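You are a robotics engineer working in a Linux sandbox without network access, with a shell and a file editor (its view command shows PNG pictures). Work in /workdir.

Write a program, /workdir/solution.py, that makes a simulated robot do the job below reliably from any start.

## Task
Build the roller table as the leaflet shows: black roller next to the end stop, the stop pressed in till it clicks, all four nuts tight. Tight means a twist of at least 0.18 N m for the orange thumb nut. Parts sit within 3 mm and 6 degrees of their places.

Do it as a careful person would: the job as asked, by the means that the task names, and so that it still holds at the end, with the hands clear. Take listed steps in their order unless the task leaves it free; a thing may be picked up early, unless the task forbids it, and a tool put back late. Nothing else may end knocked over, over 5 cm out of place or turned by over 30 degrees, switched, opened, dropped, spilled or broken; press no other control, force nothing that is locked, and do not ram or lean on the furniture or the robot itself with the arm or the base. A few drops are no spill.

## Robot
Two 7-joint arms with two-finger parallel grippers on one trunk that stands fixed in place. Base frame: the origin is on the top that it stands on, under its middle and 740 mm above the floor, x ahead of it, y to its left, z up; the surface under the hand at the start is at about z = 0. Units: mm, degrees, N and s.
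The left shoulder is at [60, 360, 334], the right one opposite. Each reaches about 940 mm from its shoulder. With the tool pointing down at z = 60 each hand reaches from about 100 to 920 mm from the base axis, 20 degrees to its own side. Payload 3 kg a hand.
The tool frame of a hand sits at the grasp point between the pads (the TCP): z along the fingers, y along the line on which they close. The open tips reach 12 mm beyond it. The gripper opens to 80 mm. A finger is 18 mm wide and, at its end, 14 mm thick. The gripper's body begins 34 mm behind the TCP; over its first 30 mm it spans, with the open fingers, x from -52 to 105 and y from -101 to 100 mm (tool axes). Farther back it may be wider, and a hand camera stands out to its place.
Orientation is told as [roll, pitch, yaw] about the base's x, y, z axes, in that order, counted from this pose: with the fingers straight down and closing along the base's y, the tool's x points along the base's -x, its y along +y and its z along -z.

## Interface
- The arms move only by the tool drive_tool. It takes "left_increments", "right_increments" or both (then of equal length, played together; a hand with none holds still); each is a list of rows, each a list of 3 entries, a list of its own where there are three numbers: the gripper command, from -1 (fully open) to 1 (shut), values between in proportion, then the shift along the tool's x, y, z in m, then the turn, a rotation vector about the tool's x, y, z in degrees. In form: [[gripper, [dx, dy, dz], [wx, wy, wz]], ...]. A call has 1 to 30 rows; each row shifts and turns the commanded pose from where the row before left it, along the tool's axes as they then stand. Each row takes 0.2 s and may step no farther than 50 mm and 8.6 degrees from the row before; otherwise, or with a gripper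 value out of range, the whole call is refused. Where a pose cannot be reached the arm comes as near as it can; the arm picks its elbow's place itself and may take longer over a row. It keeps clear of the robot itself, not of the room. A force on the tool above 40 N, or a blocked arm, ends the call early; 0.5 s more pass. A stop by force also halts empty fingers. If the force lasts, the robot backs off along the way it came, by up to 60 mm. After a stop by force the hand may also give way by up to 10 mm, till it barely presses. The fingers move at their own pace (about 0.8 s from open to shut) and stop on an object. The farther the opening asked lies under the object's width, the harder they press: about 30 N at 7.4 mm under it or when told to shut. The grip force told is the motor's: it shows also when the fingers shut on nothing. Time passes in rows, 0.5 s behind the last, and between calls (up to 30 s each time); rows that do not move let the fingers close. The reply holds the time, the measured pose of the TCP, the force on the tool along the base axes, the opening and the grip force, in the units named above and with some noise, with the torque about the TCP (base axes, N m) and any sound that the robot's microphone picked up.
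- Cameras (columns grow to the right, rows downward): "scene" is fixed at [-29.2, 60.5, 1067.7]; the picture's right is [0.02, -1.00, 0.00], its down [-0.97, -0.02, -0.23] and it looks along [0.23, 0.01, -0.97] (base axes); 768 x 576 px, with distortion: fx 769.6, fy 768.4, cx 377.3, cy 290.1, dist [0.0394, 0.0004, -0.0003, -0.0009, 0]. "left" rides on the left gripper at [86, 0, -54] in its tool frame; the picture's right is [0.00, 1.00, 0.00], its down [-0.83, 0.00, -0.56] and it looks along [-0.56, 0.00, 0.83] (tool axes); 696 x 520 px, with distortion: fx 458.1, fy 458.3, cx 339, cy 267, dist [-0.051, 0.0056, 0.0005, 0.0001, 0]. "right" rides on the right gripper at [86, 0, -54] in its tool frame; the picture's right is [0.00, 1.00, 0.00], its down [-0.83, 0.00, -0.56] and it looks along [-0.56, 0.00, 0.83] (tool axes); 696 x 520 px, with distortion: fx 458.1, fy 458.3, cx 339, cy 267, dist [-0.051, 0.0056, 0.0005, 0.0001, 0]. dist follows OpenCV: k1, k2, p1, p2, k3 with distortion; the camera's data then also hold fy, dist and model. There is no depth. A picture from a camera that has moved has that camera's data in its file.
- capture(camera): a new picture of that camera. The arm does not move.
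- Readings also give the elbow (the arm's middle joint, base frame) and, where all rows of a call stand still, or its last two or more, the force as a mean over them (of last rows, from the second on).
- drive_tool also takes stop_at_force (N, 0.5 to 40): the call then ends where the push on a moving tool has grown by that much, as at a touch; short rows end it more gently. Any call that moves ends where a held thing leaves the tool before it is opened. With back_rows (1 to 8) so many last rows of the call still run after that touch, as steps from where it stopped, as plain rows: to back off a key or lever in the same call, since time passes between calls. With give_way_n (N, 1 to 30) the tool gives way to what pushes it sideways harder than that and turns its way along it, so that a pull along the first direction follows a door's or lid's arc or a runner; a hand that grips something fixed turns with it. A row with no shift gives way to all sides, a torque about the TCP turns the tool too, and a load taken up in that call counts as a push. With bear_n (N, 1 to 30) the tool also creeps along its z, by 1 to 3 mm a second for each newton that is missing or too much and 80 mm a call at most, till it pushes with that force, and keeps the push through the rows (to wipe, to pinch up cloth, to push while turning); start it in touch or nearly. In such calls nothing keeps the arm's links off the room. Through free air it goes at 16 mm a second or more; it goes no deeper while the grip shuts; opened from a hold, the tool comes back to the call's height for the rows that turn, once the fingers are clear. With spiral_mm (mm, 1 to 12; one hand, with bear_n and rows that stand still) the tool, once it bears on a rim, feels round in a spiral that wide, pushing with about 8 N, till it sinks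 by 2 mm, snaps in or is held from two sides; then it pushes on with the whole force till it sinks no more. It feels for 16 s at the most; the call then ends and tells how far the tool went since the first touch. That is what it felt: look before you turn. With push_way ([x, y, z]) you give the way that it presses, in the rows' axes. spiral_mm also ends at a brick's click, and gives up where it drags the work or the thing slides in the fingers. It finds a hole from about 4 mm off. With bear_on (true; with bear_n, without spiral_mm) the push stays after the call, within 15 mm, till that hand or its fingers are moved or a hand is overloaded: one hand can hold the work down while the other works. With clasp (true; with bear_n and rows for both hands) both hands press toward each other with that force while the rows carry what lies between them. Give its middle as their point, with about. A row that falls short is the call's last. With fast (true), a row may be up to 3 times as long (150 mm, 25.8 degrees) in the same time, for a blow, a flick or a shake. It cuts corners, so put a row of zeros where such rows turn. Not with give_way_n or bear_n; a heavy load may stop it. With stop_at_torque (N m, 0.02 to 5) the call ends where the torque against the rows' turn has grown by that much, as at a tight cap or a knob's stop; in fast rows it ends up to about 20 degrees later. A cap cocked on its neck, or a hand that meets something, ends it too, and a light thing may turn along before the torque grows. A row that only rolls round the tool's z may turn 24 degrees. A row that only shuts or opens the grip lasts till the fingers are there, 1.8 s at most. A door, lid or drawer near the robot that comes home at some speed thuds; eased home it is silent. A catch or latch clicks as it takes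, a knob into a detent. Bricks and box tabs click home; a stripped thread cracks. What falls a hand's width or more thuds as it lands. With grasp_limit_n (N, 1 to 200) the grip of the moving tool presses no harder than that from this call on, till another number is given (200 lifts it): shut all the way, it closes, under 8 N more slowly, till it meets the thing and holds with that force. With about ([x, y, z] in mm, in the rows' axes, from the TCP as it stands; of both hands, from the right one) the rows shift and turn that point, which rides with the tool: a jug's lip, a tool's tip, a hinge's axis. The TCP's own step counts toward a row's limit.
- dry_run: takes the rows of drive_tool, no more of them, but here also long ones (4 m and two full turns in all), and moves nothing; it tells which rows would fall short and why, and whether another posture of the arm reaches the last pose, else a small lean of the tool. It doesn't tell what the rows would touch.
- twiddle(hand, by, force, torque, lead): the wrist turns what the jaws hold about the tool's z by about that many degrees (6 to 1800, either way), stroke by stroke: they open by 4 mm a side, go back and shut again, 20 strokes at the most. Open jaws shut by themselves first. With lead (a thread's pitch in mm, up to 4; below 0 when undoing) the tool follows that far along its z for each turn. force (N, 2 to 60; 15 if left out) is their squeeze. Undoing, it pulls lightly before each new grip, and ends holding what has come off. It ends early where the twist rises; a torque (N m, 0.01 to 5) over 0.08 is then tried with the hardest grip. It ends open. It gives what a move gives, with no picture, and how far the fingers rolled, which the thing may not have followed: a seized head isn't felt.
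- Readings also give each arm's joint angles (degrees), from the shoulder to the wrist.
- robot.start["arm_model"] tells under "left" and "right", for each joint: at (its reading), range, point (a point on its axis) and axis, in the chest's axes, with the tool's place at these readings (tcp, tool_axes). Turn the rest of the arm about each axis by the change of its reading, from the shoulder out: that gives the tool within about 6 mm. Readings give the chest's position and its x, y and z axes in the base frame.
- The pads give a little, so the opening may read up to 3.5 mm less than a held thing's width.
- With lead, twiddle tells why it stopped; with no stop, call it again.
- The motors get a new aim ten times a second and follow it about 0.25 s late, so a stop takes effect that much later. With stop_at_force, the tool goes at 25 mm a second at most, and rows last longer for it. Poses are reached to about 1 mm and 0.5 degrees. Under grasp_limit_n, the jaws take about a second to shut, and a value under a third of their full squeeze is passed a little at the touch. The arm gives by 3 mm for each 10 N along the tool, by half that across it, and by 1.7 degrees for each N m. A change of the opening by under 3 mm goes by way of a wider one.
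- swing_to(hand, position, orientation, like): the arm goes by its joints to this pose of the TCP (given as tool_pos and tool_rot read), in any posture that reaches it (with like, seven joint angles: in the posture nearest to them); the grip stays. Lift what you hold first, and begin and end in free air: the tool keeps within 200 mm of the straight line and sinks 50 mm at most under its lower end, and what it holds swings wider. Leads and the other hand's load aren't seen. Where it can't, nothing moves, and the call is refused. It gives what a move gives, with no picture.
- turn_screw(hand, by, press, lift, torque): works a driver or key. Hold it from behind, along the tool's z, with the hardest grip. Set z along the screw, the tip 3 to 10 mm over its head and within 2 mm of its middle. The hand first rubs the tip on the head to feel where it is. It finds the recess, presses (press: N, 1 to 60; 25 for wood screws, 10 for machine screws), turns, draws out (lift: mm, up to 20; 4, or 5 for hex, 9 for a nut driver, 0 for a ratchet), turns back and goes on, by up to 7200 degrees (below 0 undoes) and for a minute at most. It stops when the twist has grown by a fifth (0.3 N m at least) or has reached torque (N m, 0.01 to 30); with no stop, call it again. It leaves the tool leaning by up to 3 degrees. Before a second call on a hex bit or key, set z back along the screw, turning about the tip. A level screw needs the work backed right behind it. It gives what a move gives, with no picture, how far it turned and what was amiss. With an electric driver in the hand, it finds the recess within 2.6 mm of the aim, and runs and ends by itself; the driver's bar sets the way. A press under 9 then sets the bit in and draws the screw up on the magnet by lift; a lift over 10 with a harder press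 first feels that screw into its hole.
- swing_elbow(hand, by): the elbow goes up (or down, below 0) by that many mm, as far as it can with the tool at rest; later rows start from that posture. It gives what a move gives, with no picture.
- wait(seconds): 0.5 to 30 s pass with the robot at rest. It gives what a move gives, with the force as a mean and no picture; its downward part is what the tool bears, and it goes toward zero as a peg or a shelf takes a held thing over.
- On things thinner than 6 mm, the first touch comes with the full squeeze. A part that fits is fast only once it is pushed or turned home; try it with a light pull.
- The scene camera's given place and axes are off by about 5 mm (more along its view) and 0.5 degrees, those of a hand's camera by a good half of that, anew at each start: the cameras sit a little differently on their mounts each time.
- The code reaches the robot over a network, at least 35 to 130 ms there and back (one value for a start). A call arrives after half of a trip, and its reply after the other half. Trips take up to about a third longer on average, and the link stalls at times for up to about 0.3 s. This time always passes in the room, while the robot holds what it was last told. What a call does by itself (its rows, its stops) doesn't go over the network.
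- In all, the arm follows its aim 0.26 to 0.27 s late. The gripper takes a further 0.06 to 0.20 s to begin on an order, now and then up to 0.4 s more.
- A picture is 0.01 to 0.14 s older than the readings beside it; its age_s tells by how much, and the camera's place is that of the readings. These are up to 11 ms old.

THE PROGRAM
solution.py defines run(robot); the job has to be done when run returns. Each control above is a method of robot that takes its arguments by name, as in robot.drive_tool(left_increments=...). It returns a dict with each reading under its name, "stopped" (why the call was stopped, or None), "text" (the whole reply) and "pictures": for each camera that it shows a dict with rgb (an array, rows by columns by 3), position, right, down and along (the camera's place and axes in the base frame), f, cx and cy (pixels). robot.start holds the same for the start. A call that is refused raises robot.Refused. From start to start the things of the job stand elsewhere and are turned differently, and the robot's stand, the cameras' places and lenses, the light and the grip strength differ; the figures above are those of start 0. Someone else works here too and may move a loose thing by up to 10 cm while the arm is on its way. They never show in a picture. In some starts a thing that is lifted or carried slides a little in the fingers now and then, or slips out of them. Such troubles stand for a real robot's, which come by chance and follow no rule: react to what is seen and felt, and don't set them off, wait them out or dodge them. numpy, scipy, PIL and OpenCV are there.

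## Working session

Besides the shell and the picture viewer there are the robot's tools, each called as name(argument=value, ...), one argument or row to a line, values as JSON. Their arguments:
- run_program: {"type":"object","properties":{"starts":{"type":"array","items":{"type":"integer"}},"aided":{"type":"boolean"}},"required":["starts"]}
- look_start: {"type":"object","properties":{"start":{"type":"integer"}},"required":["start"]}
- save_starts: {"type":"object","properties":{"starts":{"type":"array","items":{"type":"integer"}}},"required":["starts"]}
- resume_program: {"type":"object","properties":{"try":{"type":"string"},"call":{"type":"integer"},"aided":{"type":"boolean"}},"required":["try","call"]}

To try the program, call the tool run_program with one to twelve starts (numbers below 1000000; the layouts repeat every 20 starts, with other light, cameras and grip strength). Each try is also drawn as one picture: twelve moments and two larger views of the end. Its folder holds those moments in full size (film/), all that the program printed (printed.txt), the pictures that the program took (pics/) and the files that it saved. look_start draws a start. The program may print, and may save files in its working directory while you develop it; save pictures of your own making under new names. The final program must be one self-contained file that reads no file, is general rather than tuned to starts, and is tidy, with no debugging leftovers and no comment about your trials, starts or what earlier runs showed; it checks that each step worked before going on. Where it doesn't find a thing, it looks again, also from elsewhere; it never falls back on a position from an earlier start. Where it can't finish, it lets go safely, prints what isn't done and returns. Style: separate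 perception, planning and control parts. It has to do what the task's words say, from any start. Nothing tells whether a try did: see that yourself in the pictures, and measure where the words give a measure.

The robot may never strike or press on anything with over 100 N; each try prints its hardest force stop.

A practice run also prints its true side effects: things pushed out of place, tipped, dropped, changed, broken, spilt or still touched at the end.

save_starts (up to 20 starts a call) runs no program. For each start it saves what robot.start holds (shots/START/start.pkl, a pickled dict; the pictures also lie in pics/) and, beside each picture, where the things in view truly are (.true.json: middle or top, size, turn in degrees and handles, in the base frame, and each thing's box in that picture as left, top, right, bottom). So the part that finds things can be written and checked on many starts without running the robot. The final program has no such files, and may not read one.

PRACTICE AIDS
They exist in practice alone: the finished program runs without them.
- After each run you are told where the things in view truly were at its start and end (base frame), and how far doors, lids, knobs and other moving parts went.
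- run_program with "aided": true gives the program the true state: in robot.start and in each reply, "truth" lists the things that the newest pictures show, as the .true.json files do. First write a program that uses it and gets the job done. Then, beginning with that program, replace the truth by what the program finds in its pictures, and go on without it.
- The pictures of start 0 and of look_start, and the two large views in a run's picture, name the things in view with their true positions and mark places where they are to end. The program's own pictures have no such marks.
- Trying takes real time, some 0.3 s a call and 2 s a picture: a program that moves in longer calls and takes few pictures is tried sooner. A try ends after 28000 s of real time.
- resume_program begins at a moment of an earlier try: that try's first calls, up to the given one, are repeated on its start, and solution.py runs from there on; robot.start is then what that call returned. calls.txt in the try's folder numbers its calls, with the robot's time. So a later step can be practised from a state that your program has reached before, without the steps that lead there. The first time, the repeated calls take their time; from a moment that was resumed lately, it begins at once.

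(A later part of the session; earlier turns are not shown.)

```bash
cd /workdir; cat src/p6_job.py
```

```text
# ======================================================================================
# The job
# ======================================================================================

HIGH = 340                                  # the hands are over everything at this height
PARKS = {"left": (380, 540), "right": (380, -540)}
LOOKOUTS = {"left": [(350, 450), (350, 130), (350, 290), (450, 540), (280, 200), (470, 200)],
            "right": [(350, -170), (350, 130), (350, -20), (400, -420), (280, -100), (470, -100)]}
TIGHT, AMPLE = 0.23, 0.3                    # N m: safely more than the task asks, and where to stop
FREE_TURN, FULL_TURN = 1850, 3600           # a nut is still loose after the first, surely home after the second
TRIES = 6


def lookout(x, y):
    return pose((x, y, HIGH), turn(Y, CAMERA_TILT) @ DOWN)


class Builder:
    """Carries out the leaflet's steps."""

    def __init__(self, robot):
        self.link = Link(robot)
        self.arms = {side: Arm(self.link, side) for side in PARKS}
        self.scene = Scene([arm.linkage.shoulder for arm in self.arms.values()])
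        self.planner = Planner(self.scene, {side: arm.linkage for side, arm in self.arms.items()})
        self.transfer = None    # the one under way

    # ---- moving about

    def travel(self, arm, goal, opening=None):
        self.ease_posture(arm)
        route = self.planner.route(arm.side, arm.tool, goal, arm.outline(opening or 0))
        if route is None and arm.tool[2, 3] < HIGH - 60:
            arm.drive(arm.rows_through([raised(arm.aim, 60)], 10))
            route = self.planner.route(arm.side, arm.tool, goal, arm.outline(opening or 0))
        if route is None:
            raise Mishap(f"the {arm.side} hand has no clear way")
        if opening:
            arm.opening = opening
        arm.follow(route)
        if self.ease_posture(arm):
            arm.follow([goal])

    def ease_posture(self, arm):
        """Brings the elbow back up if the arm has wound itself out of the planned posture; tells whether it did."""
        joints, wanted = arm.reading("joint angles"), arm.linkage.solve(arm.tool)
        eased = (abs(joints[2]) > 32 and arm.linkage.slack(wanted) > 2
                 and min(self.planner.room(tool, arm.outline()) for tool in arm.linkage.arc(joints, wanted)) > 15)
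        if eased:
            arm.take_posture(wanted)
        return eased

    def park(self, arm):
        if norm(arm.tool[:2, 3] - PARKS[arm.side]) > 20:
            self.travel(arm, lookout(*PARKS[arm.side]))

    def take_turn(self, side):
        """Parks the other arm and returns this one."""
        for arm in self.arms.values():
            if arm.side != side:
                self.park(arm)
        return self.arms[side]

    # ---- looking

    def look_down(self, side, x, y):
        arm = self.take_turn(side)
        self.travel(arm, lookout(x, y), 80)
        return arm.look()

    def survey(self):
        """Finds the frame, the leaflet and the parts, and calibrates both cameras."""
        for arm in self.arms.values():
            arm.follow([raised(arm.tool, HIGH - arm.tool[2, 3])])
        views = [view for side in self.arms for view in self.get_bearings(side)]
        self.scene.leaflet = find_leaflet(views, [self.scene.frame], self.scene.leaflet)
        for view in sorted(views, key=lambda view: -norm(view.tool[:2, 3] - self.scene.frame.middle[:2])):
            self.scene.add_parts(view)
        for side, places in LOOKOUTS.items():
            for place in places[2:]:
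                if self.scene.missing():
                    self.scene.add_parts(self.look_down(side, *place))

    def get_bearings(self, side):
        """Looks from above till the frame shows, then calibrates this arm's camera on it."""
        arm, scene = self.arms[side], self.scene
        views = [self.look_down(side, *LOOKOUTS[side][0])]
        for x, y in LOOKOUTS[side][1:]:
            views.append(self.look_down(side, x, y))
            frame = find_frame(views[-1])
            if frame is None:
                continue
            scene.frame = Thing(FRAME, frame)
            scene.leaflet = scene.leaflet or find_leaflet(views, [scene.frame])
            if scene.leaflet is None:
                continue
            close_views = [views[-1]]
            for tool in self.planner.frame_views(side):
                self.travel(arm, tool)
                close_views.append(arm.look())
            frame = calibrate(arm.camera, close_views, frame)
            if frame is not None:
                scene.frame.place = frame
                return views
        raise Mishap(f"the {side} camera did not find the frame and the leaflet")

    def search(self, near):
        """Takes stock from above, first over a given point, and looks closely wherever a missing part may lie."""
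        scene = self.scene
        for side in sorted(LOOKOUTS, key=lambda side: norm(self.arms[side].tool[:2, 3] - near[:2])):
            for place in sorted(LOOKOUTS[side], key=lambda place: norm(place - near[:2] - (80, 0))):
                view = self.look_down(side, *place)
                scene.take_stock(view)
                for shape in scene.missing():
                    for seed in suspects(view, shape, scene.things()):
                        if shape in scene.missing():
                            self.inspect(Thing(shape, seed), view)
                if not scene.missing():
                    return

    def inspect(self, guess, view):
        """Looks from several sides at a part that a view seems to show, and notes how it lies."""
        sights = {side: self.planner.part_views(side, guess.middle) for side in self.planner.sides(guess)}
        side = max(sights, key=lambda side: len(sights[side]) - norm(self.arms[side].tool[:3, 3] - guess.middle) / 500)
        arm, views = self.take_turn(side), [view]
        self.scene.loose.append(guess)
        for tool in sights[side]:
            with contextlib.suppress(Mishap):
                self.travel(arm, tool, 80)
                views.append(arm.look())
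        self.scene.loose.remove(guess)
        part = find_stray(guess.shape, guess.place, views, self.scene.things()) if len(views) > 1 else None
        self.scene.loose += [part] if part else []

    # ---- planning a step

    def first_workable(self, transfers, base):
        """The first of these transfers that has clear ways and that the robot agrees to."""
        for transfer in transfers[:12]:
            part, side, hold, grasp = transfer.part, transfer.side, transfer.hold, transfer.grasp
            arm, home = self.take_turn(side), base @ transfer.seat @ transfer.grip
            self.ease_posture(arm)
            load = np.vstack([PALM, finger_points(hold.shape.width), Thing(hold.shape, inv(transfer.grip)).points])
            there = self.planner.route(side, arm.tool, backed(grasp, STANDOFF), arm.outline(hold.opening))
            back = self.planner.route(side, raised(grasp, LIFT), raised(home, INSERTIONS[part.shape].entry + 9), load, part)
            threading = part.shape is NUT and base is not TABLE
            last = screwed(home, (base @ transfer.seat)[:3, 3], np.linspace(0, 0.7 * FIRST_TURN, 1 + 3 * threading))
            if there and back and arm.can_follow([*thinned(there), grasp, *thinned(back), *last]):
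                return transfer
        return None

    def choose(self, seat):
        """A transfer of a loose part to its seat; first sets parts down anew till one can go.  Fallen parts go first."""
        for _ in range(5):
            frame = self.scene.frame.place
            parts = sorted(self.scene.parts(seat.shape), key=lambda part: norm(part.middle - (frame @ seat.place)[:3, 3]))
            for astray in (True, False):
                group = [part for part in parts if part.astray == astray]
                for part in group:
                    transfer = self.first_workable(self.planner.to_seat(part, seat.place), frame)
                    if transfer:
                        return transfer
                if any(self.relay(part, seat.place) for part in group):
                    break
            else:
                break
        raise Mishap(f"no {seat.shape.name} can be reached")

    # ---- handling a part

    def relay(self, part, seat):
        """Sets a part down where it can be taken up better; tells whether there was such a place."""
        ways = (self.first_workable(transfers, TABLE) for transfers in self.planner.relays(part, seat))
        transfer = next(filter(None, ways), None)
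        if transfer is None:
            return False
        arm = self.fetch(transfer)
        laid = self.put_down(arm, transfer.seat)
        if laid.shape is RAIL and abs(laid.place[2, 2]) < 0.5:
            self.topple(arm, laid)
        self.back_off(arm)
        if part.astray:
            self.inspect(laid, arm.look())
        else:
            self.scene.loose.append(laid)
        return True

    def fetch(self, transfer):
        """Takes up the part; returns the arm that holds it."""
        arm, part, hold = self.arms[transfer.side], transfer.part, transfer.hold
        self.travel(arm, backed(transfer.grasp, STANDOFF), hold.opening)
        if not self.scene.refit(part, arm.look(), 6):
            raise Mishap(f"the {part.shape.name} is no longer where it was")
        self.scene.loose.remove(part)
        grasp = transfer.grasp
        arm.follow([backed(grasp, 25), *between(backed(grasp, 12), grasp, 3)], step=5, stop_at_force=6)
        arm.set_fingers(0)
        if arm.grips(hold.shape):
            slid = change_between(inv(transfer.grip), inv(arm.tool) @ part.place @ transfer.stance)
            arm.load, self.transfer = Thing(hold.shape, nudged(inv(transfer.grip), slid * ALONG_PADS)), transfer
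            arm.follow([raised(arm.aim, LIFT)], step=6)
        if not arm.grips(hold.shape):
            arm.let_go(hold.opening)
            raise Mishap(f"the fingers have no good hold on the {part.shape.name}")
        return arm

    def put_down(self, arm, place):
        """Lays the held part down gently and lets it go; returns it as it then lies."""
        self.travel(arm, raised(place, 2 * LIFT) @ inv(arm.load.place))
        seen = find_in_hand(arm.look(), arm.load)
        if self.planner.room(place @ inv(seen), PALM) > 2:
            arm.load.place = seen
        start = raised(place, 6) @ inv(arm.load.place)
        arm.follow([start])
        arm.lower(start, 6 + BOARD_TOP + 3, 1.5, 3)
        shape, place = arm.load.shape, pose((*arm.carried.middle[:2], place[2, 3]), place[:3, :3])
        arm.let_go(self.transfer.hold.opening)
        return Thing(shape.kind, place @ inv(shape.lean))

    def topple(self, arm, rail):
        """Tips a rail that stands on its side between the open fingers over toward the robot, with a rising push."""
        way = -np.sign(arm.aim[0, 1]) * arm.aim[:3, 1]
        arm.follow([pose(across * way + up * Z) @ arm.aim for across, up in ((5.5, 3), (22, 12), (27, 12))], step=2)
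        rail.place = at(*(rail.middle + 15 * way - 3 * Z), yaw_of(rail.place))

    def back_off(self, arm):
        """Draws the open fingers out: up along their pads, then backward."""
        across = arm.aim[:3, 1]
        above = pose(14 * unit(Z - across[2] * across)) @ arm.aim
        arm.follow([above, backed(above, 28)], step=7)

    def line_up(self, arm, place):
        """Brings the held part just over its place in the frame, by pictures that show both."""
        entry = INSERTIONS[arm.load.shape].entry
        beside = pose(-25 * np.sign(place[1, 3]) * Y) @ place if arm.load.shape is RAIL else place

        def over(spot, height):
            return raised(self.scene.frame.place @ spot, entry + height) @ inv(arm.load.place)

        for _ in range(4):
            self.travel(arm, over(beside, 9))
            if not arm.grips(arm.load.shape):
                raise Mishap(f"the {arm.load.shape.name} is askew in the fingers")
            view = arm.look()
            arm.load.place = find_in_hand(view, arm.load)
            if not self.scene.track_frame(view, arm.carried):
                raise Mishap("the frame is no longer where it was")
            if norm((over(beside, 9) - arm.tool)[:2, 3]) < 4:
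                arm.follow([over(place, 7), over(place, 5)], step=13)
                arm.follow([over(place, 3)])
                return over(place, 3)
        raise Mishap(f"the {arm.load.shape.name} cannot be lined up")

    def height_over(self, arm, place):
        return arm.carried.middle[2] - place[2, 3]

    def insert(self, arm, place):
        """Lowers the held part into its place, feeling for the way where it lands on a rim."""
        shape, insertion = arm.load.shape, INSERTIONS[arm.load.shape]
        lowest, highest = insertion.caught
        for _ in range(3):
            arm.lower(self.line_up(arm, place), insertion.entry + 12, 1.2, insertion.push)
            height, before = self.height_over(arm, place), np.inf
            while highest <= height < before - 1.5:
                arm.bear(4, spiral_mm=3.5)
                height, before = self.height_over(arm, place), height
            if lowest < height < highest:
                return
            arm.follow([raised(arm.aim, insertion.entry + 9 - height)], step=5)
        raise Mishap(f"the {shape.name} does not go in")

    def push_till_click(self, arm):
        """Bears down harder and harder on the end stop; tells whether it clicked."""
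        for force in (6, 10, 15, 22, 30):
            arm.bear(force)
            if self.link.heard("snap"):
                return True
        return False

    def start_thread(self, arm):
        """Turns the nut onto its stud under a light push."""
        arm.bear(4, arm.rows_through(screwed(arm.aim, arm.carried.middle, np.linspace(0, FIRST_TURN, 16)[1:])))

    def build_in(self, seat):
        transfer = self.choose(seat)
        arm = self.fetch(transfer)
        self.insert(arm, transfer.seat)
        if seat.shape is NUT:
            self.start_thread(arm)
        seat.fast = self.push_till_click(arm) if seat.shape is STOP else seat.shape is not NUT
        seat.hand = arm.side, transfer.seat @ transfer.grip
        arm.let_go(INSERTIONS[seat.shape].release)
        self.back_off(arm)
        view = arm.look()
        self.scene.track_frame(view, Thing(seat.shape, self.scene.frame.place @ seat.place))
        if not self.scene.check_seat(seat, view):
            raise Mishap(f"the {seat.shape.name} does not show in its place")

    def press_in(self, seat):
        """Pushes the end stop down with shut fingers till it clicks."""
        side, tool = seat.hand
        arm = self.take_turn(side)
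        self.travel(arm, raised(self.scene.frame.place @ tool, 40), HOLDS[STOP][0].opening)
        view = arm.look()
        if not (self.scene.track_frame(view) and self.scene.check_seat(seat, view)):
            raise Mishap("the end stop is no longer in its socket")
        arm.set_fingers(1)
        start = raised(self.scene.frame.place @ tool, 28)
        arm.follow([start], step=8)
        seat.fast = arm.lower(start, 20, 1.2, 5) and self.push_till_click(arm)
        arm.follow([raised(arm.aim, 30)], step=8)
        if not seat.fast:
            raise Mishap("the end stop does not click")

    # ---- tightening a nut

    def straddle(self, seat):
        """Brings open fingers round a started nut; returns the arm and the span of its strokes."""
        nearest = min(self.arms, key=lambda side: norm(self.arms[side].tool[:3, 3] - seat.part.middle))
        axis = apply(self.scene.frame.place, seat.place[:3, 3])
        grips = self.planner.turning_grips(axis)
        for span, side, first in sorted(grips, key=lambda grip: -min(grip[0], 240) * (1 + (grip[1] == nearest))):
            arm, over = self.take_turn(side), raised(first, 40)
            self.ease_posture(arm)
            route = self.planner.route(side, arm.tool, over, arm.outline(HOLDS[NUT][0].opening))
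            if route and arm.can_follow([*thinned(route), *screwed(first, axis, np.linspace(0, span, 12))]):
                break
        else:
            raise Mishap("no hand has room to turn the nut")
        self.travel(arm, over, INSERTIONS[NUT].release)
        view = arm.look()
        if not (self.scene.track_frame(view) and self.scene.check_seat(seat, view)):
            raise Mishap("the nut is no longer on its stud")
        first[:2, 3] = seat.part.middle[:2]
        arm.follow([raised(first, 25), raised(first, THREAD)], step=5, stop_at_force=6)
        return arm, first, span

    def tighten(self, seat):
        """Runs a started nut down its stud, stroke by stroke, and pulls it tight."""
        arm, first, span = self.straddle(seat)
        turned = FIRST_TURN
        while not seat.fast:
            if turned > FULL_TURN:
                raise Mishap("the nut does not get tight")
            arm.set_fingers(0)
            if not arm.grips(NUT):
                raise Mishap("the fingers did not close well on the nut")
            quick = np.clip(FREE_TURN - turned, 0, span)
            slow = min(span - quick, 6 * (29 - np.ceil(quick / 24)))
            ran = arm.drive(arm.rolls(quick, 24) + arm.rolls(slow, 6), stop_at_torque=0.1)
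            if not ran:
                seat.fast = self.pull_tight(arm, span - (yaw_of(first) - yaw_of(arm.aim) + 10) % 360 + 10)
            ahead = (yaw_of(first) - yaw_of(arm.aim) + 10) % 360 - 10
            turned += ahead
            arm.opening = INSERTIONS[NUT].release
            if not seat.fast:
                arm.drive([arm.row()] + arm.rolls(-ahead, 24))
                arm.follow([raised(first, max(0, THREAD - turned / 360))])
        arm.set_fingers(INSERTIONS[NUT].release)
        self.back_off(arm)

    def pull_tight(self, arm, room):
        """Turns on in small steps while the twist grows; tells whether the nut is tight."""
        twists, best = [0, 0], 0
        while best < AMPLE and 3 * (len(twists) - 1) <= min(room, 60):
            arm.drive(arm.rolls(3, 1.5))
            twists.append(arm.twist)
            best = max(best, np.mean(twists[-3:]))
        return best > TIGHT

    # ---- the whole job

    def free_hands(self):
        """Puts back what a hand still holds, and draws the fingers out of the work."""
        for arm in self.arms.values():
            if arm.load:
                self.put_down(arm, self.transfer.part.place @ self.transfer.stance)
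            elif arm.tool[2, 3] < 110:
                arm.set_fingers(min(80, max(arm.gap + 4, arm.opening)))
            if arm.tool[2, 3] < 110:
                self.back_off(arm)

    def recover(self):
        """Frees the hands and looks at everything afresh."""
        self.free_hands()
        self.search(min(self.arms.values(), key=lambda arm: arm.tool[2, 3]).tool[:3, 3])

    def next_seat(self):
        if self.link.heard("pop"):
            self.scene.seats[0].fast = False
        return self.scene.next_seat()

    def build(self):
        self.survey()
        troubled = bool(self.scene.missing())
        while seat := self.next_seat():
            try:
                if troubled:
                    troubled = False
                    self.recover()
                elif seat.part and seat.shape is NUT:
                    self.tighten(seat)
                elif seat.part and seat.shape is STOP:
                    self.press_in(seat)
                else:
                    self.build_in(seat)
            except Mishap as mishap:
                print(f"{seat.shape.name}: {mishap}")
                troubled, seat.mishaps = True, seat.mishaps + 1
                if seat.mishaps >= TRIES:
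                    raise

    def finish(self):
        try:
            self.free_hands()
            for arm in self.arms.values():
                self.park(arm)
        except Mishap as mishap:
            print(f"Could not draw back: {mishap}")


def run(robot):
    builder = Builder(robot)
    try:
        builder.build()
    except Mishap as mishap:
        print(f"Giving up: {mishap}")
    builder.finish()
    undone = [seat.shape.name for seat in builder.scene.seats if not (seat.part and seat.fast)]
    print("Not done: " + ", ".join(undone) if undone else "The roller table is built.")
```

```bash
cd /workdir; cat src/p1_base.py src/p2_shapes.py
```

```text
"""Builds the roller table: end stop, black roller, five silver rollers, two rails, four nuts.

The file has five parts: geometry, the things' shapes, perception, planning and control,
followed by the job itself.  Lengths are in mm and angles in degrees; a pose is a 4 x 4 matrix.
"""
import contextlib
import copy
import functools
import itertools
import re
from dataclasses import dataclass, replace

import cv2
import numpy as np
from scipy import ndimage
from scipy.optimize import least_squares
from scipy.spatial.transform import Rotation

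# ======================================================================================
# Geometry
# ======================================================================================

X, Y, Z = np.eye(3)
inv = np.linalg.inv
norm = np.linalg.norm


def turn(axis, degrees):
    return cv2.Rodrigues(np.radians(degrees) * np.asarray(axis, float))[0]


def pose(position=(0, 0, 0), rotation=None):
    result = np.eye(4)
    result[:3, 3] = position
    if rotation is not None:
        result[:3, :3] = rotation
    return result


def at(x, y, z, yaw=0.0):
    return pose((x, y, z), turn(Z, yaw))


def spin(axis, degrees):
    return pose(rotation=turn(axis, degrees))


def apply(place, points):
    return np.asarray(points) @ place[:3, :3].T + place[:3, 3]


def nudged(place, change):
    """The pose shifted along and turned about its own axes by six numbers."""
    return place @ pose(change[:3], turn(change[3:], 1))


def change_between(a, b):
    """The six numbers that nudge pose a to pose b."""
    step = inv(a) @ b
    return np.r_[step[:3, 3], Rotation.from_matrix(step[:3, :3]).as_rotvec(degrees=True)]


def raised(place, height):
    return pose(height * Z) @ place


def yaw_of(place):
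    return np.degrees(np.arctan2(place[1, 0], place[0, 0]))


def unit(vectors):
    return vectors / np.maximum(norm(vectors, axis=-1, keepdims=True), 1e-9)


def wrapped(angle):
    return (angle + 180) % 360 - 180


def sights_blocked(eye, points, blocks, grow):
    """Tells for each point whether the way from the eye to it passes through a block."""
    way = points - eye
    way = np.where(np.abs(way) < 1e-9, 1e-9, way)[:, None]
    a, b = (blocks[:, 0] - grow - eye) / way, (blocks[:, 1] + grow - eye) / way
    enter, leave = np.minimum(a, b).max(2), np.maximum(a, b).min(2)
    return ((enter < leave) & (enter < 1) & (leave > 0)).any(1)


def gaps_to(points, blocks):
    """Each point's distance from the nearest block."""
    outside = np.maximum(blocks[:, 0] - points[:, None], points[:, None] - blocks[:, 1])
    return (norm(np.maximum(outside, 0), axis=2) + np.minimum(outside.max(2), 0)).min(1)


# ======================================================================================
# Shapes.  Each thing has x along its length and z up; the fingers close along its y.
# ======================================================================================

class Shape:
    """A thing's edges, round sides and bulk, in its own axes."""

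    def __init__(self, name, paint=None, rest=0.0, width=0.0):
        self.name, self.paint, self.kind = name, paint, self
        self.rest = rest                    # height of the origin over what the thing lies on
        self.width = width                  # between the fingers
        self.edges = np.zeros((0, 4, 3))    # point, tangent and the normals of both faces
        self.soft = np.zeros(0, bool)       # a soft edge shows only against what lies behind it
        self.blocks = np.zeros((0, 2, 3))   # lowest and highest corner
        self.drums = []                     # axis number, from, to, radius, middle
        self.skin = np.zeros((0, 2, 3))     # point and normal where the paint shows
        self.lean = np.eye(4)               # takes points into the axes of the blocks and drums
        self.likes = [np.eye(4), spin(Z, 180)]      # turns that leave it looking the same
        self.round = None                   # the axis about which it is round

    def radius(self):
        """How far the thing reaches from its origin at the most."""
        drums = [norm(middle) + np.hypot(max(-start, end), radius) for _, start, end, radius, middle in self.drums]
        return max([*drums, *norm(np.abs(self.blocks).max(1), axis=1)]) + norm(self.lean[:3, 3])

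    def turned(self, axis, degrees, width):
        """The same thing turned in its axes, to be gripped in another way."""
        shape, rotation = copy.copy(self), spin(unit(axis), degrees)
        shape.width, shape.lean = width, inv(rotation)
        shape.edges, shape.skin = apply(rotation, self.edges), apply(rotation, self.skin)
        return shape

    def add_edge(self, points, tangents, one_face, other_face, soft=False):
        rows = np.stack(np.broadcast_arrays(points, tangents, one_face, other_face), axis=1)
        self.edges, self.soft = np.concatenate([self.edges, rows]), np.r_[self.soft, [soft] * len(rows)]

    def line(self, a, b, one_face, other_face=None, step=4.0, soft=False):
        a, b = np.array(a, float), np.array(b, float)
        count = max(2, int(norm(b - a) / step))
        points = a + np.outer((np.arange(count) + 1) / (count + 1), b - a)
        self.add_edge(points, unit(b - a), one_face, one_face if other_face is None else other_face, soft)

    def ring(self, middle, cap, radius, count, slopes=(0, 0), soft=False):
        """A circle round the axis cap, between two faces whose normals slope away from that axis."""
        first = np.roll(cap, 1)
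        angles = 2 * np.pi * (np.arange(count) + 0.5) / count
        out = np.outer(np.cos(angles), first) + np.outer(np.sin(angles), np.cross(cap, first))
        faces = [np.cos(slope) * cap + np.sin(slope) * out for slope in np.radians(slopes)]
        self.add_edge(middle + radius * out, np.cross(cap, out), *faces, soft)

    def bevel(self, middle, cap, radius, width, count):
        """The bevelled end of a round thing."""
        self.ring(middle, cap, radius - width, count, (0, 45), soft=True)
        self.ring(middle - width * cap, cap, radius, count, (45, 90), soft=True)

    def block(self, low, high):
        self.blocks = np.concatenate([self.blocks, [np.sort([low, high], axis=0)]])

    def drum(self, axis, start, end, radius, middle=(0, 0, 0)):
        self.drums.append((axis, start, end, radius, np.array(middle, float)))

    def painted(self, points, normals):
        rows = np.stack(np.broadcast_arrays(np.array(points, float), normals), axis=1)
        self.skin = np.concatenate([self.skin, rows])

    def cuboid(self, half, step, bevel=0.5):
        half, axes = np.array(half, float), np.eye(3)
        self.block(bevel - half, half - bevel)
        self.likes += [spin(X, 180), spin(Y, 180)]
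        for i, s, t in itertools.product(range(3), (-1, 1), (-1, 1)):
            a, b = s * axes[i - 1], t * axes[i - 2]
            for face, middle in ((a, (a + b) * half - bevel * b), (b, (a + b) * half - bevel * a)):
                self.line(middle - half * axes[i], middle + half * axes[i], face, unit(a + b),
                          min(step, half[i] / 3), soft=True)
            self.painted([a * half + 0.4 * b * half + k * half * axes[i] for k in (-0.5, 0, 0.5)], a)

    def outline(self, eye):
        """Points and tangents of all edges and round sides that show from the eye."""
        points, tangents, one_face, other_face = self.edges.transpose(1, 0, 2)
        sight = unit(eye - points)
        least, most = np.sort([(sight * one_face).sum(1), (sight * other_face).sum(1)], axis=0)
        shown = np.where(self.soft, (least < 0) & (most > 0), most > 0.1)
        points, tangents, back = [points[shown]], [tangents[shown]], inv(self.lean)
        for axis, start, end, radius, middle in self.drums:
            along = np.eye(3)[axis]
            away = (apply(self.lean, eye) - middle) * (1 - along)
            share = radius / max(norm(away), 1e-6)
            if share < 0.6:
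                steps = np.linspace(start, end, max(3, int((end - start) / 2.5)) + 2)[1:-1]
                for side in (-1, 1):
                    out = share * unit(away) + side * np.sqrt(1 - share ** 2) * np.cross(along, unit(away))
                    points.append(apply(back, middle + radius * out + np.outer(steps, along)))
                    tangents.append(np.tile(back[:3, axis], (len(steps), 1)))
        points, tangents = np.vstack(points), np.vstack(tangents)
        shown = ~self.hides(eye, points, -0.35)
        return points[shown], tangents[shown]

    def hides(self, eye, points, grow):
        """Tells for each point whether this thing, grown all round, covers it from the eye."""
        eye, points, hidden = apply(self.lean, eye), apply(self.lean, points), np.zeros(len(points), bool)
        if len(self.blocks):
            hidden |= sights_blocked(eye, points, self.blocks, grow)
        way = points - eye
        for axis, start, end, radius, middle in self.drums:
            across = 1 - np.eye(3)[axis]
            offset, flat = (eye - middle) * across, way * across
            square = np.maximum((flat ** 2).sum(1), 1e-9)
            nearest = -(flat @ offset) / square
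            half = np.sqrt(np.maximum(nearest ** 2 - (offset @ offset - (radius + grow) ** 2) / square, 0))
            ends = (np.array([[start - grow], [end + grow]]) - eye[axis]) / (way[:, axis] + 1e-9)
            enter, leave = np.maximum(nearest - half, ends.min(0)), np.minimum(nearest + half, ends.max(0))
            hidden |= (enter < leave) & (enter < 1) & (leave > 0)
        return hidden

    def gaps(self, points):
        """Each point's distance from the thing."""
        points = apply(self.lean, points)
        gaps = gaps_to(points, self.blocks) if len(self.blocks) else np.full(len(points), np.inf)
        for axis, start, end, radius, middle in self.drums:
            beside = norm((points - middle) * (1 - np.eye(3)[axis]), axis=1) - radius
            beyond = np.maximum(start - points[:, axis], points[:, axis] - end)
            outside = np.hypot(np.maximum(beside, 0), np.maximum(beyond, 0))
            gaps = np.minimum(gaps, outside + np.minimum(np.maximum(beside, beyond), 0))
        return gaps


SLOTS = (100, 60, 20, -20, -60, -100)       # along the frame, the first next to the end stop
STUD_X, STUD_Y, STUD_TOP = 80, 44, 71
WALL_TOP, RAIL_TOP, SOCKET_X = 50, 62, 142
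BOARD_TOP, RAIL_ON_BOARD = 8, 66
COLUMN = 100.7                              # of the leaflet's print


def frame_shape():
    shape = Shape("frame", "green")
    shape.block((-131.5, -62.5, 0), (158.5, 62.5, 14))
    shape.block((SOCKET_X - 10.4, -27.4, 0), (SOCKET_X + 10.4, 27.4, 43))
    shape.line((-131.5, -34, 14), (-131.5, 34, 14), Z, -X)
    slots = np.sort(SLOTS)
    for s in (-1, 1):
        shape.block((-126, s * 44.6, 0), (157, s * 54, WALL_TOP))
        shape.block((-126, s * 35, 0), (157, s * 54, 37.3))
        shape.line((-126, s * 54, WALL_TOP), (157, s * 54, WALL_TOP), Z, s * Y, 6)
        shape.line((-126, s * 54, 14), (157, s * 54, 14), s * Y, step=9)
        shape.line((-126, s * 35, 14), (125, s * 35, 14), -s * Y, step=9)
        shape.line((-131.5, s * 62.5, 3), (158.5, s * 62.5, 3), s * Y, step=12)
        for a, b in zip(np.r_[-126, slots + 6.2], np.r_[slots - 6.2, 157]):
            shape.block((a, s * 35, 0), (b, s * 54, WALL_TOP))
            shape.line((a, s * 35, WALL_TOP), (b, s * 35, WALL_TOP), Z, -s * Y)
        for x in slots:
            shape.line((x - 4, s * 44.6, WALL_TOP), (x + 4, s * 44.6, WALL_TOP), Z, -s * Y)
            for k in (-1, 1):
                shape.line((x + k * 6.2, s * 35, WALL_TOP), (x + k * 6.2, s * 44.6, WALL_TOP), Z, step=3)
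                shape.line((x + k * 4.4, s * 35, 48.2), (x + k * 4.4, s * 44.6, 48.2), unit(Z - k * X), step=3)
                shape.line((x + k * 4.4, s * 35, 37.3), (x + k * 4.4, s * 35, 48.2), -s * Y, step=3)
        for k, x in ((-1, -126), (1, 157)):
            shape.line((x, s * 35, WALL_TOP), (x, s * 54, WALL_TOP), Z, k * X, 2.5)
            shape.line((x, s * 54, 14), (x, s * 54, WALL_TOP), s * Y, k * X)
            shape.line((x, s * 35, 14), (x, s * 35, WALL_TOP), -s * Y, k * X, 6)
            shape.drum(2, WALL_TOP, STUD_TOP - 1, 3, (k * STUD_X, s * STUD_Y, 0))
        shape.line((SOCKET_X + s * 10.4, -27.4, 44), (SOCKET_X + s * 10.4, 27.4, 44), Z, s * X)
        shape.line((SOCKET_X - 8, s * 27.4, 44), (SOCKET_X + 8, s * 27.4, 44), Z, s * Y)
        shape.painted([(SOCKET_X + s * 9, y, 44) for y in (-20, -10, 0, 10, 20)], Z)
    return shape


def roller_shape(paint):
    shape = Shape(paint + " roller", paint, rest=13.3, width=25)
    shape.round = X
    shape.drum(0, -31.8, 31.8, 12.5)
    for s in (-1, 1):
        shape.drum(0, *sorted((s * 33, s * 42.3)), 4)
        shape.bevel(s * 33 * X, s * X, 12.5, 1.2, 48)
        shape.bevel(s * 43.35 * X, s * X, 4, 1.05, 28)
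        shape.ring(s * 33.2 * X, s * X, 9.05, 32)
    for out in (turn(X, angle) @ Z for angle in range(0, 360, 30)):
        shape.painted([12.5 * out + x * X for x in (-24, -12, 0, 12, 24)], out)
    return shape


def stop_shape():
    shape = Shape("end stop", "pink", rest=25, width=12)
    shape.cuboid((23, 6, 25), 3)
    return shape


def rail_shape():
    shape = Shape("rail", "purple", rest=6, width=18)
    shape.cuboid((120, 9, 6), 5)
    for x, z in itertools.product((-STUD_X, STUD_X), (-1, 1)):
        shape.ring(x * X + 6 * z * Z, z * Z, 3.9, 20)
    return shape


def nut_shape():
    shape = Shape("nut", "orange", rest=10, width=25.5)
    shape.round, shape.likes = Z, [spin(Z, angle) for angle in range(0, 360, 15)]
    shape.drum(2, -5, 5, 12.8)
    shape.drum(2, -10, -5, 7)
    shape.ring(5 * Z, Z, 12.8, 48, (0, 90))
    shape.ring(-5 * Z, -Z, 12.8, 48, (0, 90))
    shape.ring(-10 * Z, -Z, 7, 30, (0, 90))
    shape.ring(5 * Z, Z, 3.4, 20)
    shape.ring(-10 * Z, -Z, 3.4, 20)
    for out in (turn(Z, angle) @ X for angle in range(0, 360, 30)):
        shape.painted([9 * out + 5 * Z], Z)
        shape.painted([10 * out - 5 * Z], -Z)
        shape.painted([12.6 * out], out)
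    return shape


def leaflet_shape():
    """An A3 sheet that leans back on its stand; the origin is under the middle of its foot."""
    shape = Shape("leaflet")
    sheet = pose(4 * Z, turn(X, 60))
    shape.lean = inv(sheet)
    shape.block((-210, 0, -160), (210, 297, 0))
    for x, low, high in ((-210, 0, 297), (210, 0, 297), (106, 47, 85), (196, 47, 85),
                         *((COLUMN * column, 8, 270) for column in range(-2, 3))):
        shape.line(*apply(sheet, [(x, low, 0), (x, high, 0)]), sheet[:3, 2], step=6)
    for y, left, right in ((0, -210, 210), (139, -201, 201), (47, 106, 196), (85, 106, 196)):
        shape.line(*apply(sheet, [(left, y, 0), (right, y, 0)]), sheet[:3, 2], step=6)
    return shape


def post_shape(radius):
    """The foot of an arm, or the stand between the arms."""
    shape = Shape("post")
    shape.drum(2, 0, 420, radius)
    shape.drum(2, 0, 40, 80)
    return shape


def plain_block(name, low, high):
    shape = Shape(name)
    shape.block(low, high)
    return shape


BOARD = plain_block("board", (-135, -85, -8), (135, 85, 0))
CRADLE = plain_block("cradle", (-20, -14, 0), (20, 14, 8))      # under a roller
POCKET = plain_block("pocket", (-28, -10, 0), (28, 10, 9))      # round the end stop's foot
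FRAME, STOP, RAIL, NUT = frame_shape(), stop_shape(), rail_shape(), nut_shape()
BLACK, SILVER = roller_shape("black"), roller_shape("silver")
LEAFLET, FOOT, STAND = leaflet_shape(), post_shape(75), post_shape(28)

ROLLERS = BLACK, SILVER

# The leaflet's steps: each part with its pose in the frame's axes.
STEPS = [(STOP, at(SOCKET_X, 0, 55, 90)),
         *((SILVER if i else BLACK, at(x, 0, 41.3, 90)) for i, x in enumerate(SLOTS)),
         *((RAIL, at(0, y, WALL_TOP + RAIL.rest)) for y in (STUD_Y, -STUD_Y)),
         *((NUT, at(x, y, RAIL_TOP + NUT.rest)) for y in (STUD_Y, -STUD_Y) for x in (STUD_X, -STUD_X))]
THREAD = 5.6    # a nut stands this much over its seat when its thread begins to take
```

```bash
cd /workdir; cat src/p4_plan.py
```

```text
# ======================================================================================
# Planning
# ======================================================================================

DOWN = np.diag([-1.0, 1.0, -1.0])       # the tool's axes with the fingers straight down
TABLE = np.eye(4)
FINGER_TIP = 12                         # beyond the tool's origin
STANDOFF = 50                           # the hand looks at a part from this far before its grip
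LIFT = 12                               # straight up, out of a cradle
ALONG_PADS = (1, 0, 1, 0, 1, 0)         # the ways in which a part can lie off its planned place between the pads
FIRST_TURN = 100                        # takes a nut onto its thread
BODY_ROOM = 36                          # the robot keeps a hand this far from its own body
TILTS = (0, 10, -10, 15, 20, 25, 30, 35, 40)
ANY_TILT = (0, 12, -12, 24, -24, 32, -32, 40, -40, 50, 57)


@dataclass(eq=False)
class Hold:
    """One way of having a part between the fingers."""
    shape: Shape        # the part, in axes that have z up and the fingers close along y
    tips: float         # height of the lowest fingertip in these axes
    touch: float        # the pads bear on the part up to this far over the tips
    opening: float      # of the fingers on their way to the part
    slides: tuple = (0,)        # places along x where it may be held
    off_middle: float = 1 / 12  # what each mm of that costs
    tilts: tuple = ANY_TILT
    sags: tuple = (0,)          # turns about y from which it settles by itself when set down
    cost: float = 0.0

    def tight(self):
        """The same hold for where there is hardly room for the fingers."""
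        return replace(self, tips=self.tips + 1.5, touch=self.touch - 1.5, opening=self.shape.width + 4, cost=2.5)

    def grip(self, tilt, slide):
        """The tool's pose in the part's axes, with the pads' bearing patch at slide along the part."""
        rotation = turn(Y, tilt) @ DOWN
        pad = PAD @ rotation.T
        bearing = pad[pad[:, 2] <= pad[:, 2].min() + self.touch]
        return pose((-slide - bearing[:, 0].mean(), 0, self.tips - pad[:, 2].min()), rotation)


@dataclass
class Insertion:
    """How one kind of part is put in."""
    release: float      # opening that lets it go
    entry: float        # height over its seat at which the part can first meet the frame
    push: float         # force that ends its way down
    caught: tuple       # between these heights over its seat it has found its way in
    leans: tuple = (0,)         # turns about its length with which it may go in, the best first


def either_side(*distances):
    return 0, *(sign * distance for distance in distances for sign in (1, -1))


# The first hold of each part is the one that it is built in with; the others take it up from wherever it fell.
HOLDS = {
    STOP: [Hold(STOP, 5, 20, 36, tilts=TILTS),
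           Hold(STOP, 2, 20, 22, either_side(12)),
           Hold(STOP.turned(Y, 90, 12), -4, 25, 26, either_side(8, 16), 1 / 20),
           Hold(STOP.turned(X + Y + Z, 120, 46), -4.5, 10.5, 54, either_side(8, 16), 1 / 20),
           Hold(STOP.turned(X, 90, 50), -4.5, 10.5, 58, either_side(10))],
    RAIL: [Hold(RAIL, -3.5, 9.5, 40, (4, 40, 76), 1 / 50, TILTS),
           Hold(RAIL, -2.5, 8.5, 28, either_side(25, 50, 75), 1 / 25),
           Hold(RAIL.turned(X, 90, 12), -2, 11, 26, either_side(25, 50, 75), 1 / 25)],
    NUT: [Hold(NUT, -7.5, 12.5, 42, tilts=(0,)),
          Hold(NUT, -7.5, 12.5, 42, tilts=TILTS[1:]),
          *(Hold(NUT.turned(Y, angle, NUT.width), -4, 8, 33, either_side(3), 1 / 3, sags=either_side(12), cost=1)
            for angle in range(0, 181, 45))],
    **{roller: [Hold(roller, -4.5, 9, 42, (0, -10, -17, -22), tilts=TILTS),
                Hold(roller, -3.5, 7, 32, either_side(12, 24)),
                Hold(roller.turned(Z, 90, 66), 5.2, 6, 75, cost=1)] for roller in ROLLERS},
}
INSERTIONS = {
    STOP: Insertion(22, 14, 5, (-4, 5)),
    RAIL: Insertion(28, 21, 5, (-4, 6)),
    NUT: Insertion(33, 9, 3, (THREAD - 2.6, THREAD + 1.6)),
    **dict.fromkeys(ROLLERS, Insertion(28, 21, 3, (-4, 6), (16, 14, 12, 8, 4, 0))),
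}
# How a part can lie on its side, halfway to lying right, in the axes of the part that lies right.
ON_ITS_SIDE = {STOP: [pose(-19 * Z, turn(Z, yaw) @ turn(X, 90)) for yaw in (0, 180)],
               RAIL: [pose(3 * Z, turn(X, 90))],
               NUT: [pose(2.8 * Z, turn(Z, yaw) @ turn(Y, 90)) for yaw in range(0, 360, 90)]}


def skin_of(low, high, step):
    """Points spread over the faces of a block."""
    axes = [np.linspace(a, b, int(np.ceil((b - a) / step)) + 1) for a, b in zip(low, high)]
    points = np.array(list(itertools.product(*axes)))
    return points[((points == low) | (points == high)).any(1)]


PALM = np.vstack([skin_of((-22, -101, -50), (22, 101, -34), 9), skin_of((-22, -101, -108), (22, 101, -50), 22),
                  skin_of((-53, -20, -82), (-22, 20, -45), 12), skin_of((22, -15, -98), (112, 15, -49), 14),
                  [turn(Z, angle) @ (47, 0, z) for angle in range(0, 360, 30) for z in range(-260, -107, 25)]])
FINGER = np.array([(x * np.interp(z, (-20, -4), (10.5, 9)), y * np.interp(z, (-22, -6), (26, 14.3)), z)
                   for x, y in ((-1, 0), (1, 0), (-1, 1), (0, 1), (1, 1)) for z in (*range(12, -19, -3), -26, -34)])
FINGER_END = np.array([[(-9, 0, -34), (9, 14.3, FINGER_TIP)]])
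STUDS = np.array(list(itertools.product((-STUD_X, STUD_X), (-STUD_Y, STUD_Y), range(STUD_TOP - 3, WALL_TOP, -4))))
PAD = np.array(list(itertools.product(np.linspace(-9, 9, 13), [0], np.linspace(-8, FINGER_TIP, 15))))


def finger_points(gap):
    finger = FINGER + gap / 2 * Y
    return np.vstack([finger, finger * (1, -1, 1)])


def backed(tool, distance):
    return tool @ pose(-distance * Z)


def aimed(target, distance, pitch, yaw):
    """The tool's pose from which its camera looks at a point."""
    rotation = turn(Z, yaw) @ turn(Y, pitch) @ DOWN
    return pose(target - rotation @ apply(CAMERA_MOUNT, distance * Z), rotation)


def thinned(poses, count=12):
    return [poses[i] for i in np.unique(np.linspace(0, len(poses) - 1, count).astype(int))]


def screwed(tool, axis, angles):
    """The tool's poses after clockwise turns round an upright axis."""
    return [pose(axis) @ spin(Z, -angle) @ pose(-axis) @ tool for angle in angles]


def between(a, b, step, angle=8.0):
    """Evenly spaced poses on the straight way from a to b, without a."""
    change = change_between(a, b)
    count = int(max(1, np.ceil(norm(change[:3]) / step), np.ceil(norm(change[3:]) / angle)))
    return [nudged(a, change * (i + 1) / count) for i in range(count)]


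class Linkage:
    """The kinematics of one arm."""

    def __init__(self, start, side):
        model = start["arm_model"][side]
        chest = pose(start["chest position"], np.transpose(start["chest axes"]))
        self.readings, self.limits = np.array(model["at"]), np.array(model["range"])
        self.points, self.axes = apply(chest, model["point"]), unit(np.array(model["axis"]) @ chest[:3, :3].T)
        self.tool = chest @ pose(model["tcp"], np.transpose(model["tool_axes"]))
        self.shoulder = self.points[0]

    def chain(self, joints):
        """The tool's pose, and a point and the axis of each joint."""
        moved, points, axes = np.eye(4), [], []
        for point, axis, angle in zip(self.points, self.axes, joints - self.readings):
            points.append(apply(moved, point))
            axes.append(moved[:3, :3] @ axis)
            rotation = turn(axis, angle)
            moved = moved @ pose(point - rotation @ point, rotation)
        return moved @ self.tool, np.array(points), np.array(axes)

    def solve(self, tool, near=None):
        """Joint angles for a pose, elbow up or else like the angles near; None if there are none."""
        free_roll, middle = near is None, self.limits[6].mean()
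        if free_roll:
            away = tool[:3, 3] - self.shoulder
            near = np.array([np.degrees(np.arctan2(away[1], away[0])) * self.axes[0, 2], 0, 0, 135, 0, 45, 0])
            now, _, axes = self.chain(near)
            near[6] = yaw_of(inv(now) @ tool) * np.sign(axes[6] @ now[:3, 2])
        joints = np.array(near, float)
        for _ in range(20):
            now, points, axes = self.chain(joints)
            error = np.r_[(tool - now)[:3, 3] / 300, cv2.Rodrigues(tool[:3, :3] @ now[:3, :3].T)[0].ravel()]
            if norm(error) < 1e-3:
                if free_roll:
                    joints[6] = (joints[6] - middle + 180) % 360 - 180 + middle
                return joints
            slopes = np.vstack([np.cross(axes, now[:3, 3] - points).T / 300, axes.T]) * (np.arange(7) != 2)
            step = slopes.T @ np.linalg.solve(slopes @ slopes.T + 1e-4 * np.eye(6), error)
            joints += np.degrees(step) * min(1, 0.5 / np.abs(step).max())
        return None

    def slack(self, joints):
        """How far the joints are from their ends; the elbow alone may come close to its end."""
        if joints is None:
            return -np.inf
        return (np.minimum(joints - self.limits[:, 0], self.limits[:, 1] - joints) - (8, 8, 8, 0, 8, 8, 8)).min()

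    def over(self, tool, height):
        """The pose raised to a height, and drawn outward if the arm cannot fold so far."""
        outward = unit((tool[:3, 3] - self.shoulder) * (1, 1, 0))
        for distance in range(0, 121, 15):
            above = pose(distance * outward) @ raised(tool, max(0, height - tool[2, 3]))
            joints = self.solve(above)
            if self.slack(joints) > (2 if height > tool[2, 3] else 0):
                return above, joints
        return None, None

    def arc(self, start, end):
        """The tool's poses while all joints turn evenly from one set of angles to another."""
        ends = self.chain(start)[0], self.chain(end)[0]
        count = int(1 + max(norm((ends[1] - ends[0])[:3, 3]) / 35, np.abs(end - start).max() / 7.5))
        return [self.chain(joints)[0] for joints in np.linspace(start, end, count + 1)[1:]]


@dataclass
class Transfer:
    """One way of taking a part to where it is to go."""
    cost: float
    side: str
    part: Thing
    hold: Hold
    stance: np.ndarray  # the hold's axes in those of the part
    grip: np.ndarray    # the tool's pose in the hold's axes
    seat: np.ndarray    # where the hold's axes are to end, in those of what the part is put on

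    @property
    def grasp(self):
        return self.part.place @ self.stance @ self.grip


def stances(part, hold):
    """The ways, with their costs, to lay a hold's axes on a part; the pads square a part that they meet askew."""
    shape, found = part.shape, []
    for like, askew in itertools.product(shape.likes, either_side(12, 24, 36) if part.astray else [0]):
        stance = like @ hold.shape.lean @ spin(X, askew)
        _, roll, upright = (part.place @ stance)[2, :3]
        rolling = shape.round is not None and abs(stance[:3, 0] @ shape.round) > 0.99
        if upright > 0.75 and abs(roll) < 0.6 and (rolling or abs(askew) < 30):
            found.append((4 * abs(roll) + (0 if rolling else abs(askew) / 8), stance))
    return sorted(found, key=lambda entry: entry[0])[:24]


def endings(hold, seats):
    """The poses, with their costs, in which a hold's axes can end on any of some seats."""
    return [(cost + abs(sag) / 6, seat @ like @ hold.shape.lean @ spin(Y, sag))
            for (cost, seat), like, sag in itertools.product(seats, hold.shape.likes, hold.sags)
            if abs((seat @ like @ hold.shape.lean)[2, 1]) < 0.3]


class Planner:
    """Chooses grips and ways that the arms can reach and that keep clear of the scene."""

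    def __init__(self, scene, linkages):
        self.scene, self.linkages = scene, linkages

    def sides(self, part):
        """The arms that can get at a part without crossing far over to the other side."""
        return [side for side, linkage in self.linkages.items() if part.middle[1] * np.sign(linkage.shoulder[1]) > -120]

    def near(self, tool, without, reach):
        """The things and fixtures that may be within some reach of the tool."""
        return [thing for thing in (*self.scene.things(without), *self.scene.fixtures)
                if norm((thing.place - tool)[:2, 3]) < reach + thing.shape.radius]

    def room(self, tool, points, without=None):
        """How far these points of the hand stay from everything."""
        points = apply(tool, points)
        reach = norm(points[:, :2] - tool[:2, 3], axis=1).max() + 30
        return gaps_from(points, self.near(tool, without, reach)).min()

    def crowding(self, tool):
        """By how much the hand comes nearer to the robot's own body than the robot allows."""
        return max(0, BODY_ROOM - clearance(apply(tool, PALM), self.scene.posts))

    def pinch(self, tool, gap, without):
        """By how much the fingers come too near to something, and how far they stay from the nearest thing.

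        They may all but touch what a part lies on, and the rollers in their slots, which give way a little.
        """
        fingers = apply(tool, finger_points(gap))
        harmless = *self.scene.fixtures, *(part for part in self.scene.built if part.shape in ROLLERS)
        things = self.near(tool, without, 80)
        studs = apply(inv(tool) @ self.scene.frame.place, STUDS)
        studs[:, 1] = np.abs(studs[:, 1]) - gap / 2
        gaps = np.array([fingers[:, 2].min(), gaps_to(studs, FINGER_END).min() - 3,
                         *(clearance(fingers, [thing]) for thing in things)])
        return max(0, *([0.3, 2, *(0.3 if thing in harmless else 2 for thing in things)] - gaps)), gaps.min()

    def strain(self, side, tool, gap, without=None, graze=False):
        """The cost of having the tool at a pose; infinite if the arm or the hand does not fit."""
        if tool[2, 2] > -0.35:
            return np.inf
        too_near, nearest = self.pinch(tool, gap, without)
        room = self.room(tool, PALM, without) if not too_near or graze and nearest > -1 else 0
        joints = self.linkages[side].solve(tool) if room > 3.5 else None
        slack = self.linkages[side].slack(joints)
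        if slack < 1.5:
            return np.inf
        cramped = max(0, 7 - slack) + max(0, 12 - room) + self.crowding(tool)
        return 3 * too_near + cramped / 2 + max(0, 1 - abs(joints[5]) / 10)

    def cost_of(self, side, stages, part, graze=False):
        """The worst strain among some poses of the tool, each with its gap."""
        worst = 0.0
        for tool, gap in stages:
            worst = max(worst, self.strain(side, tool, gap, part, graze))
            if worst == np.inf:
                break
        return worst

    def grasps(self, part, holds, graze=False):
        """The ways to take up a part, roughly the easiest first, as (least cost, side, hold, grip, takes).

        A take is a stance in which the hand fits, as (cost, stance, the tool's yaw).
        """
        ways = {hold: stances(part, hold) for hold in holds}
        grips = [(hold.cost + abs(tilt) / 12 + abs(slide) * hold.off_middle, hold, hold.grip(tilt, slide))
                 for hold in holds if ways[hold] for tilt, slide in itertools.product(hold.tilts, hold.slides)]
        for (least, hold, grip), side in itertools.product(sorted(grips, key=lambda entry: entry[0]), self.sides(part)):
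            takes, shut = [], hold.shape.width
            for cost, stance in ways[hold]:
                tool = part.place @ stance @ grip
                stages = [(tool, hold.opening), (raised(tool, LIFT), shut), (backed(tool, STANDOFF), hold.opening)]
                cost += self.cost_of(side, stages + [(tool, shut)] * part.astray, part, graze)
                takes += [(cost, stance, yaw_of(tool))] if cost < np.inf else []
            if takes:
                yield least, side, hold, grip, takes

    def puts(self, side, part, hold, grip, base, seats):
        """The endings in which a hand can put a part on a base with a grip, as (cost, ending, the tool's yaw)."""
        for cost, ending in endings(hold, seats):
            tool, shut = base @ ending @ grip, hold.shape.width - 1
            stages = [(tool, shut), (raised(tool, INSERTIONS[part.shape].entry + 9), shut)]
            if base is TABLE:
                stages += [(tool, hold.opening)]
            elif part.shape is NUT:
                stages += [(t, shut) for t in screwed(tool, (base @ ending)[:3, 3], range(20, FIRST_TURN + 1, 20))]
            elif part.shape is BLACK:       # a knock from the opening fingers would unlatch the end stop
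                fingers = apply(tool, finger_points(INSERTIONS[BLACK].release))
                cost += 1.5 * max(0, 7.5 - clearance(fingers, self.scene.built))
            cost += self.cost_of(side, stages, part)
            if cost < np.inf:
                yield cost, ending, yaw_of(tool)

    def transfers(self, part, grasps, base, seats):
        """The ways to take a part by one of some grasps to one of some seats on a base, the best first."""
        found = []
        for least, side, hold, grip, takes in grasps:
            if sum(transfer.cost < least + 2 * part.astray for transfer in found) > 8:
                break
            for put_cost, ending, put_yaw in self.puts(side, part, hold, grip, base, seats):
                cost, stance = min(((least + put_cost + cost + abs(wrapped(put_yaw - yaw)) / 120, stance)
                                    for cost, stance, yaw in takes), key=lambda entry: entry[0])
                found.append(Transfer(cost, side, part, hold, stance, grip, ending))
        return sorted(found, key=lambda transfer: transfer.cost)

    def to_seat(self, part, seat):
        """The ways to take a part that lies level straight to its seat in the frame."""
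        leans = INSERTIONS[part.shape].leans
        seats = [((leans[0] - lean) / 10, seat @ spin(X, -lean)) for lean in leans]
        grasps = self.grasps(part, HOLDS[part.shape][:1]) if part.level else ()
        return self.transfers(part, grasps, self.scene.frame.place, seats)

    def relays(self, part, seat):
        """Batches of ways to set a part down: where it can go on to its seat, or else on its side in the clear."""
        shape, spots, good = part.shape, self.scene.free_spots(part), []
        holds = HOLDS[shape] + [hold.tight() for hold in HOLDS[shape][1:]] if part.astray else HOLDS[shape][:2]
        grasps = list(self.grasps(part, holds, part.astray))
        for spot in spots if grasps else ():
            onward = self.to_seat(Thing(shape, spot), seat)[:1] if len(good) < 4 else []
            good += [(transfer.cost + norm(spot[:3, 3] - part.middle) / 100, spot) for transfer in onward]
        good.sort(key=lambda entry: entry[0])
        for entry in good:
            yield self.transfers(part, grasps, TABLE, [entry])
        for (_, spot), lying in itertools.product(good * part.astray, ON_ITS_SIDE.get(shape, ())):
            transfers = self.transfers(part, grasps, TABLE, [(0, spot @ lying)])
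            if transfers and (shape is RAIL or self.can_right(part, spot @ lying, good)):
                yield transfers

    def can_right(self, part, place, spots):
        """Tells whether a part, if it lay at another place, could be set down right in one of some spots."""
        before, part.place = part.place, place
        righted = any(next(self.puts(side, part, hold, grip, TABLE, spots), None)
                      for _, side, hold, grip, _ in self.grasps(part, HOLDS[part.shape]))
        part.place = before
        return righted

    def turning_grips(self, axis):
        """Upright grips on a seated nut as (span of a stroke, side, the tool's pose at its start)."""
        tools, found = screwed(at(*axis) @ HOLDS[NUT][0].grip(0, 0), axis, range(0, 360, 6)), []
        clear = [self.room(tool, PALM) > 8 and not self.crowding(tool) for tool in tools]
        for side, linkage in self.linkages.items():
            free = [good and linkage.slack(linkage.solve(tool)) > 2 for good, tool in zip(clear, tools)]
            for first in (i for i in range(len(tools)) if free[i] and not free[i - 1]):
                whole = 6 * ((free[first:] + free).index(False) - 1)
                found += [(whole / parts, side, tools[first] @ spin(Z, k * whole / parts / 2))
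                          for parts in (1, 2, 4) for k in range(2 * parts - 1)]
        return [grip for grip in found if grip[0] >= 20]

    def route(self, side, start, goal, points, without=None):
        """Poses that lead the hand from start to goal over everything; None if there is no way."""
        linkage = self.linkages[side]
        ends = [(tool[:3, 3], self.room(tool, points, without)) for tool in (start, goal)]

        def passable(tool, widening):
            needed = min(16, *(room + widening * norm(tool[:3, 3] - end) for end, room in ends))
            return self.room(tool, points, without) > needed - 1.5

        lowest = min(start[2, 3], goal[2, 3])
        for height in lowest + np.array([0, 25, 50, 75, 100, 130, 170, 220, 280]):
            (first, first_joints), (last, last_joints) = linkage.over(start, height), linkage.over(goal, height)
            if first is None or last is None:
                continue
            up, down = between(start, first, 25), between(last, goal, 25)
            across = [*linkage.arc(first_joints, last_joints)[:-1], last]
            if (all(passable(tool, 0.15) for tool in (first, *across))
                    and all(passable(tool, 0) and linkage.slack(linkage.solve(tool)) > 0 for tool in up + down)):
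                return up + across + down
        return None

    def viewpoints(self, side, sights):
        """The tool's poses for sights (target, distance, pitch, yaw), drawn back where the hand needs room."""
        poses = []
        for target, distance, pitch, yaw in sights:
            options = (aimed(target, distance + more, pitch + steeper, yaw)
                       for more, steeper in itertools.product((0, 40, 80, 130), (0, 10, 20)))
            poses += itertools.islice((tool for tool in options if self.strain(side, tool, 80) < 1
                                       and self.room(tool, np.vstack([PALM, finger_points(80)])) > 25), 1)
        return poses

    def frame_views(self, side):
        """Poses that show the frame from different sides, to calibrate a camera by."""
        return self.viewpoints(side, [(apply(self.scene.frame.place, (along, 0, WALL_TOP)), *rest) for along, *rest in
                                      ((-90, 200, 34, 0), (-30, 180, 15, -45), (40, 180, 15, 45), (110, 200, 34, 0))])

    def part_views(self, side, point):
        """Poses that show a point from straight above and from three sides."""
        return self.viewpoints(side, [(point, 220, pitch, yaw) for pitch, yaw in ((34, 0), (5, -70), (5, 0), (5, 70))])
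```

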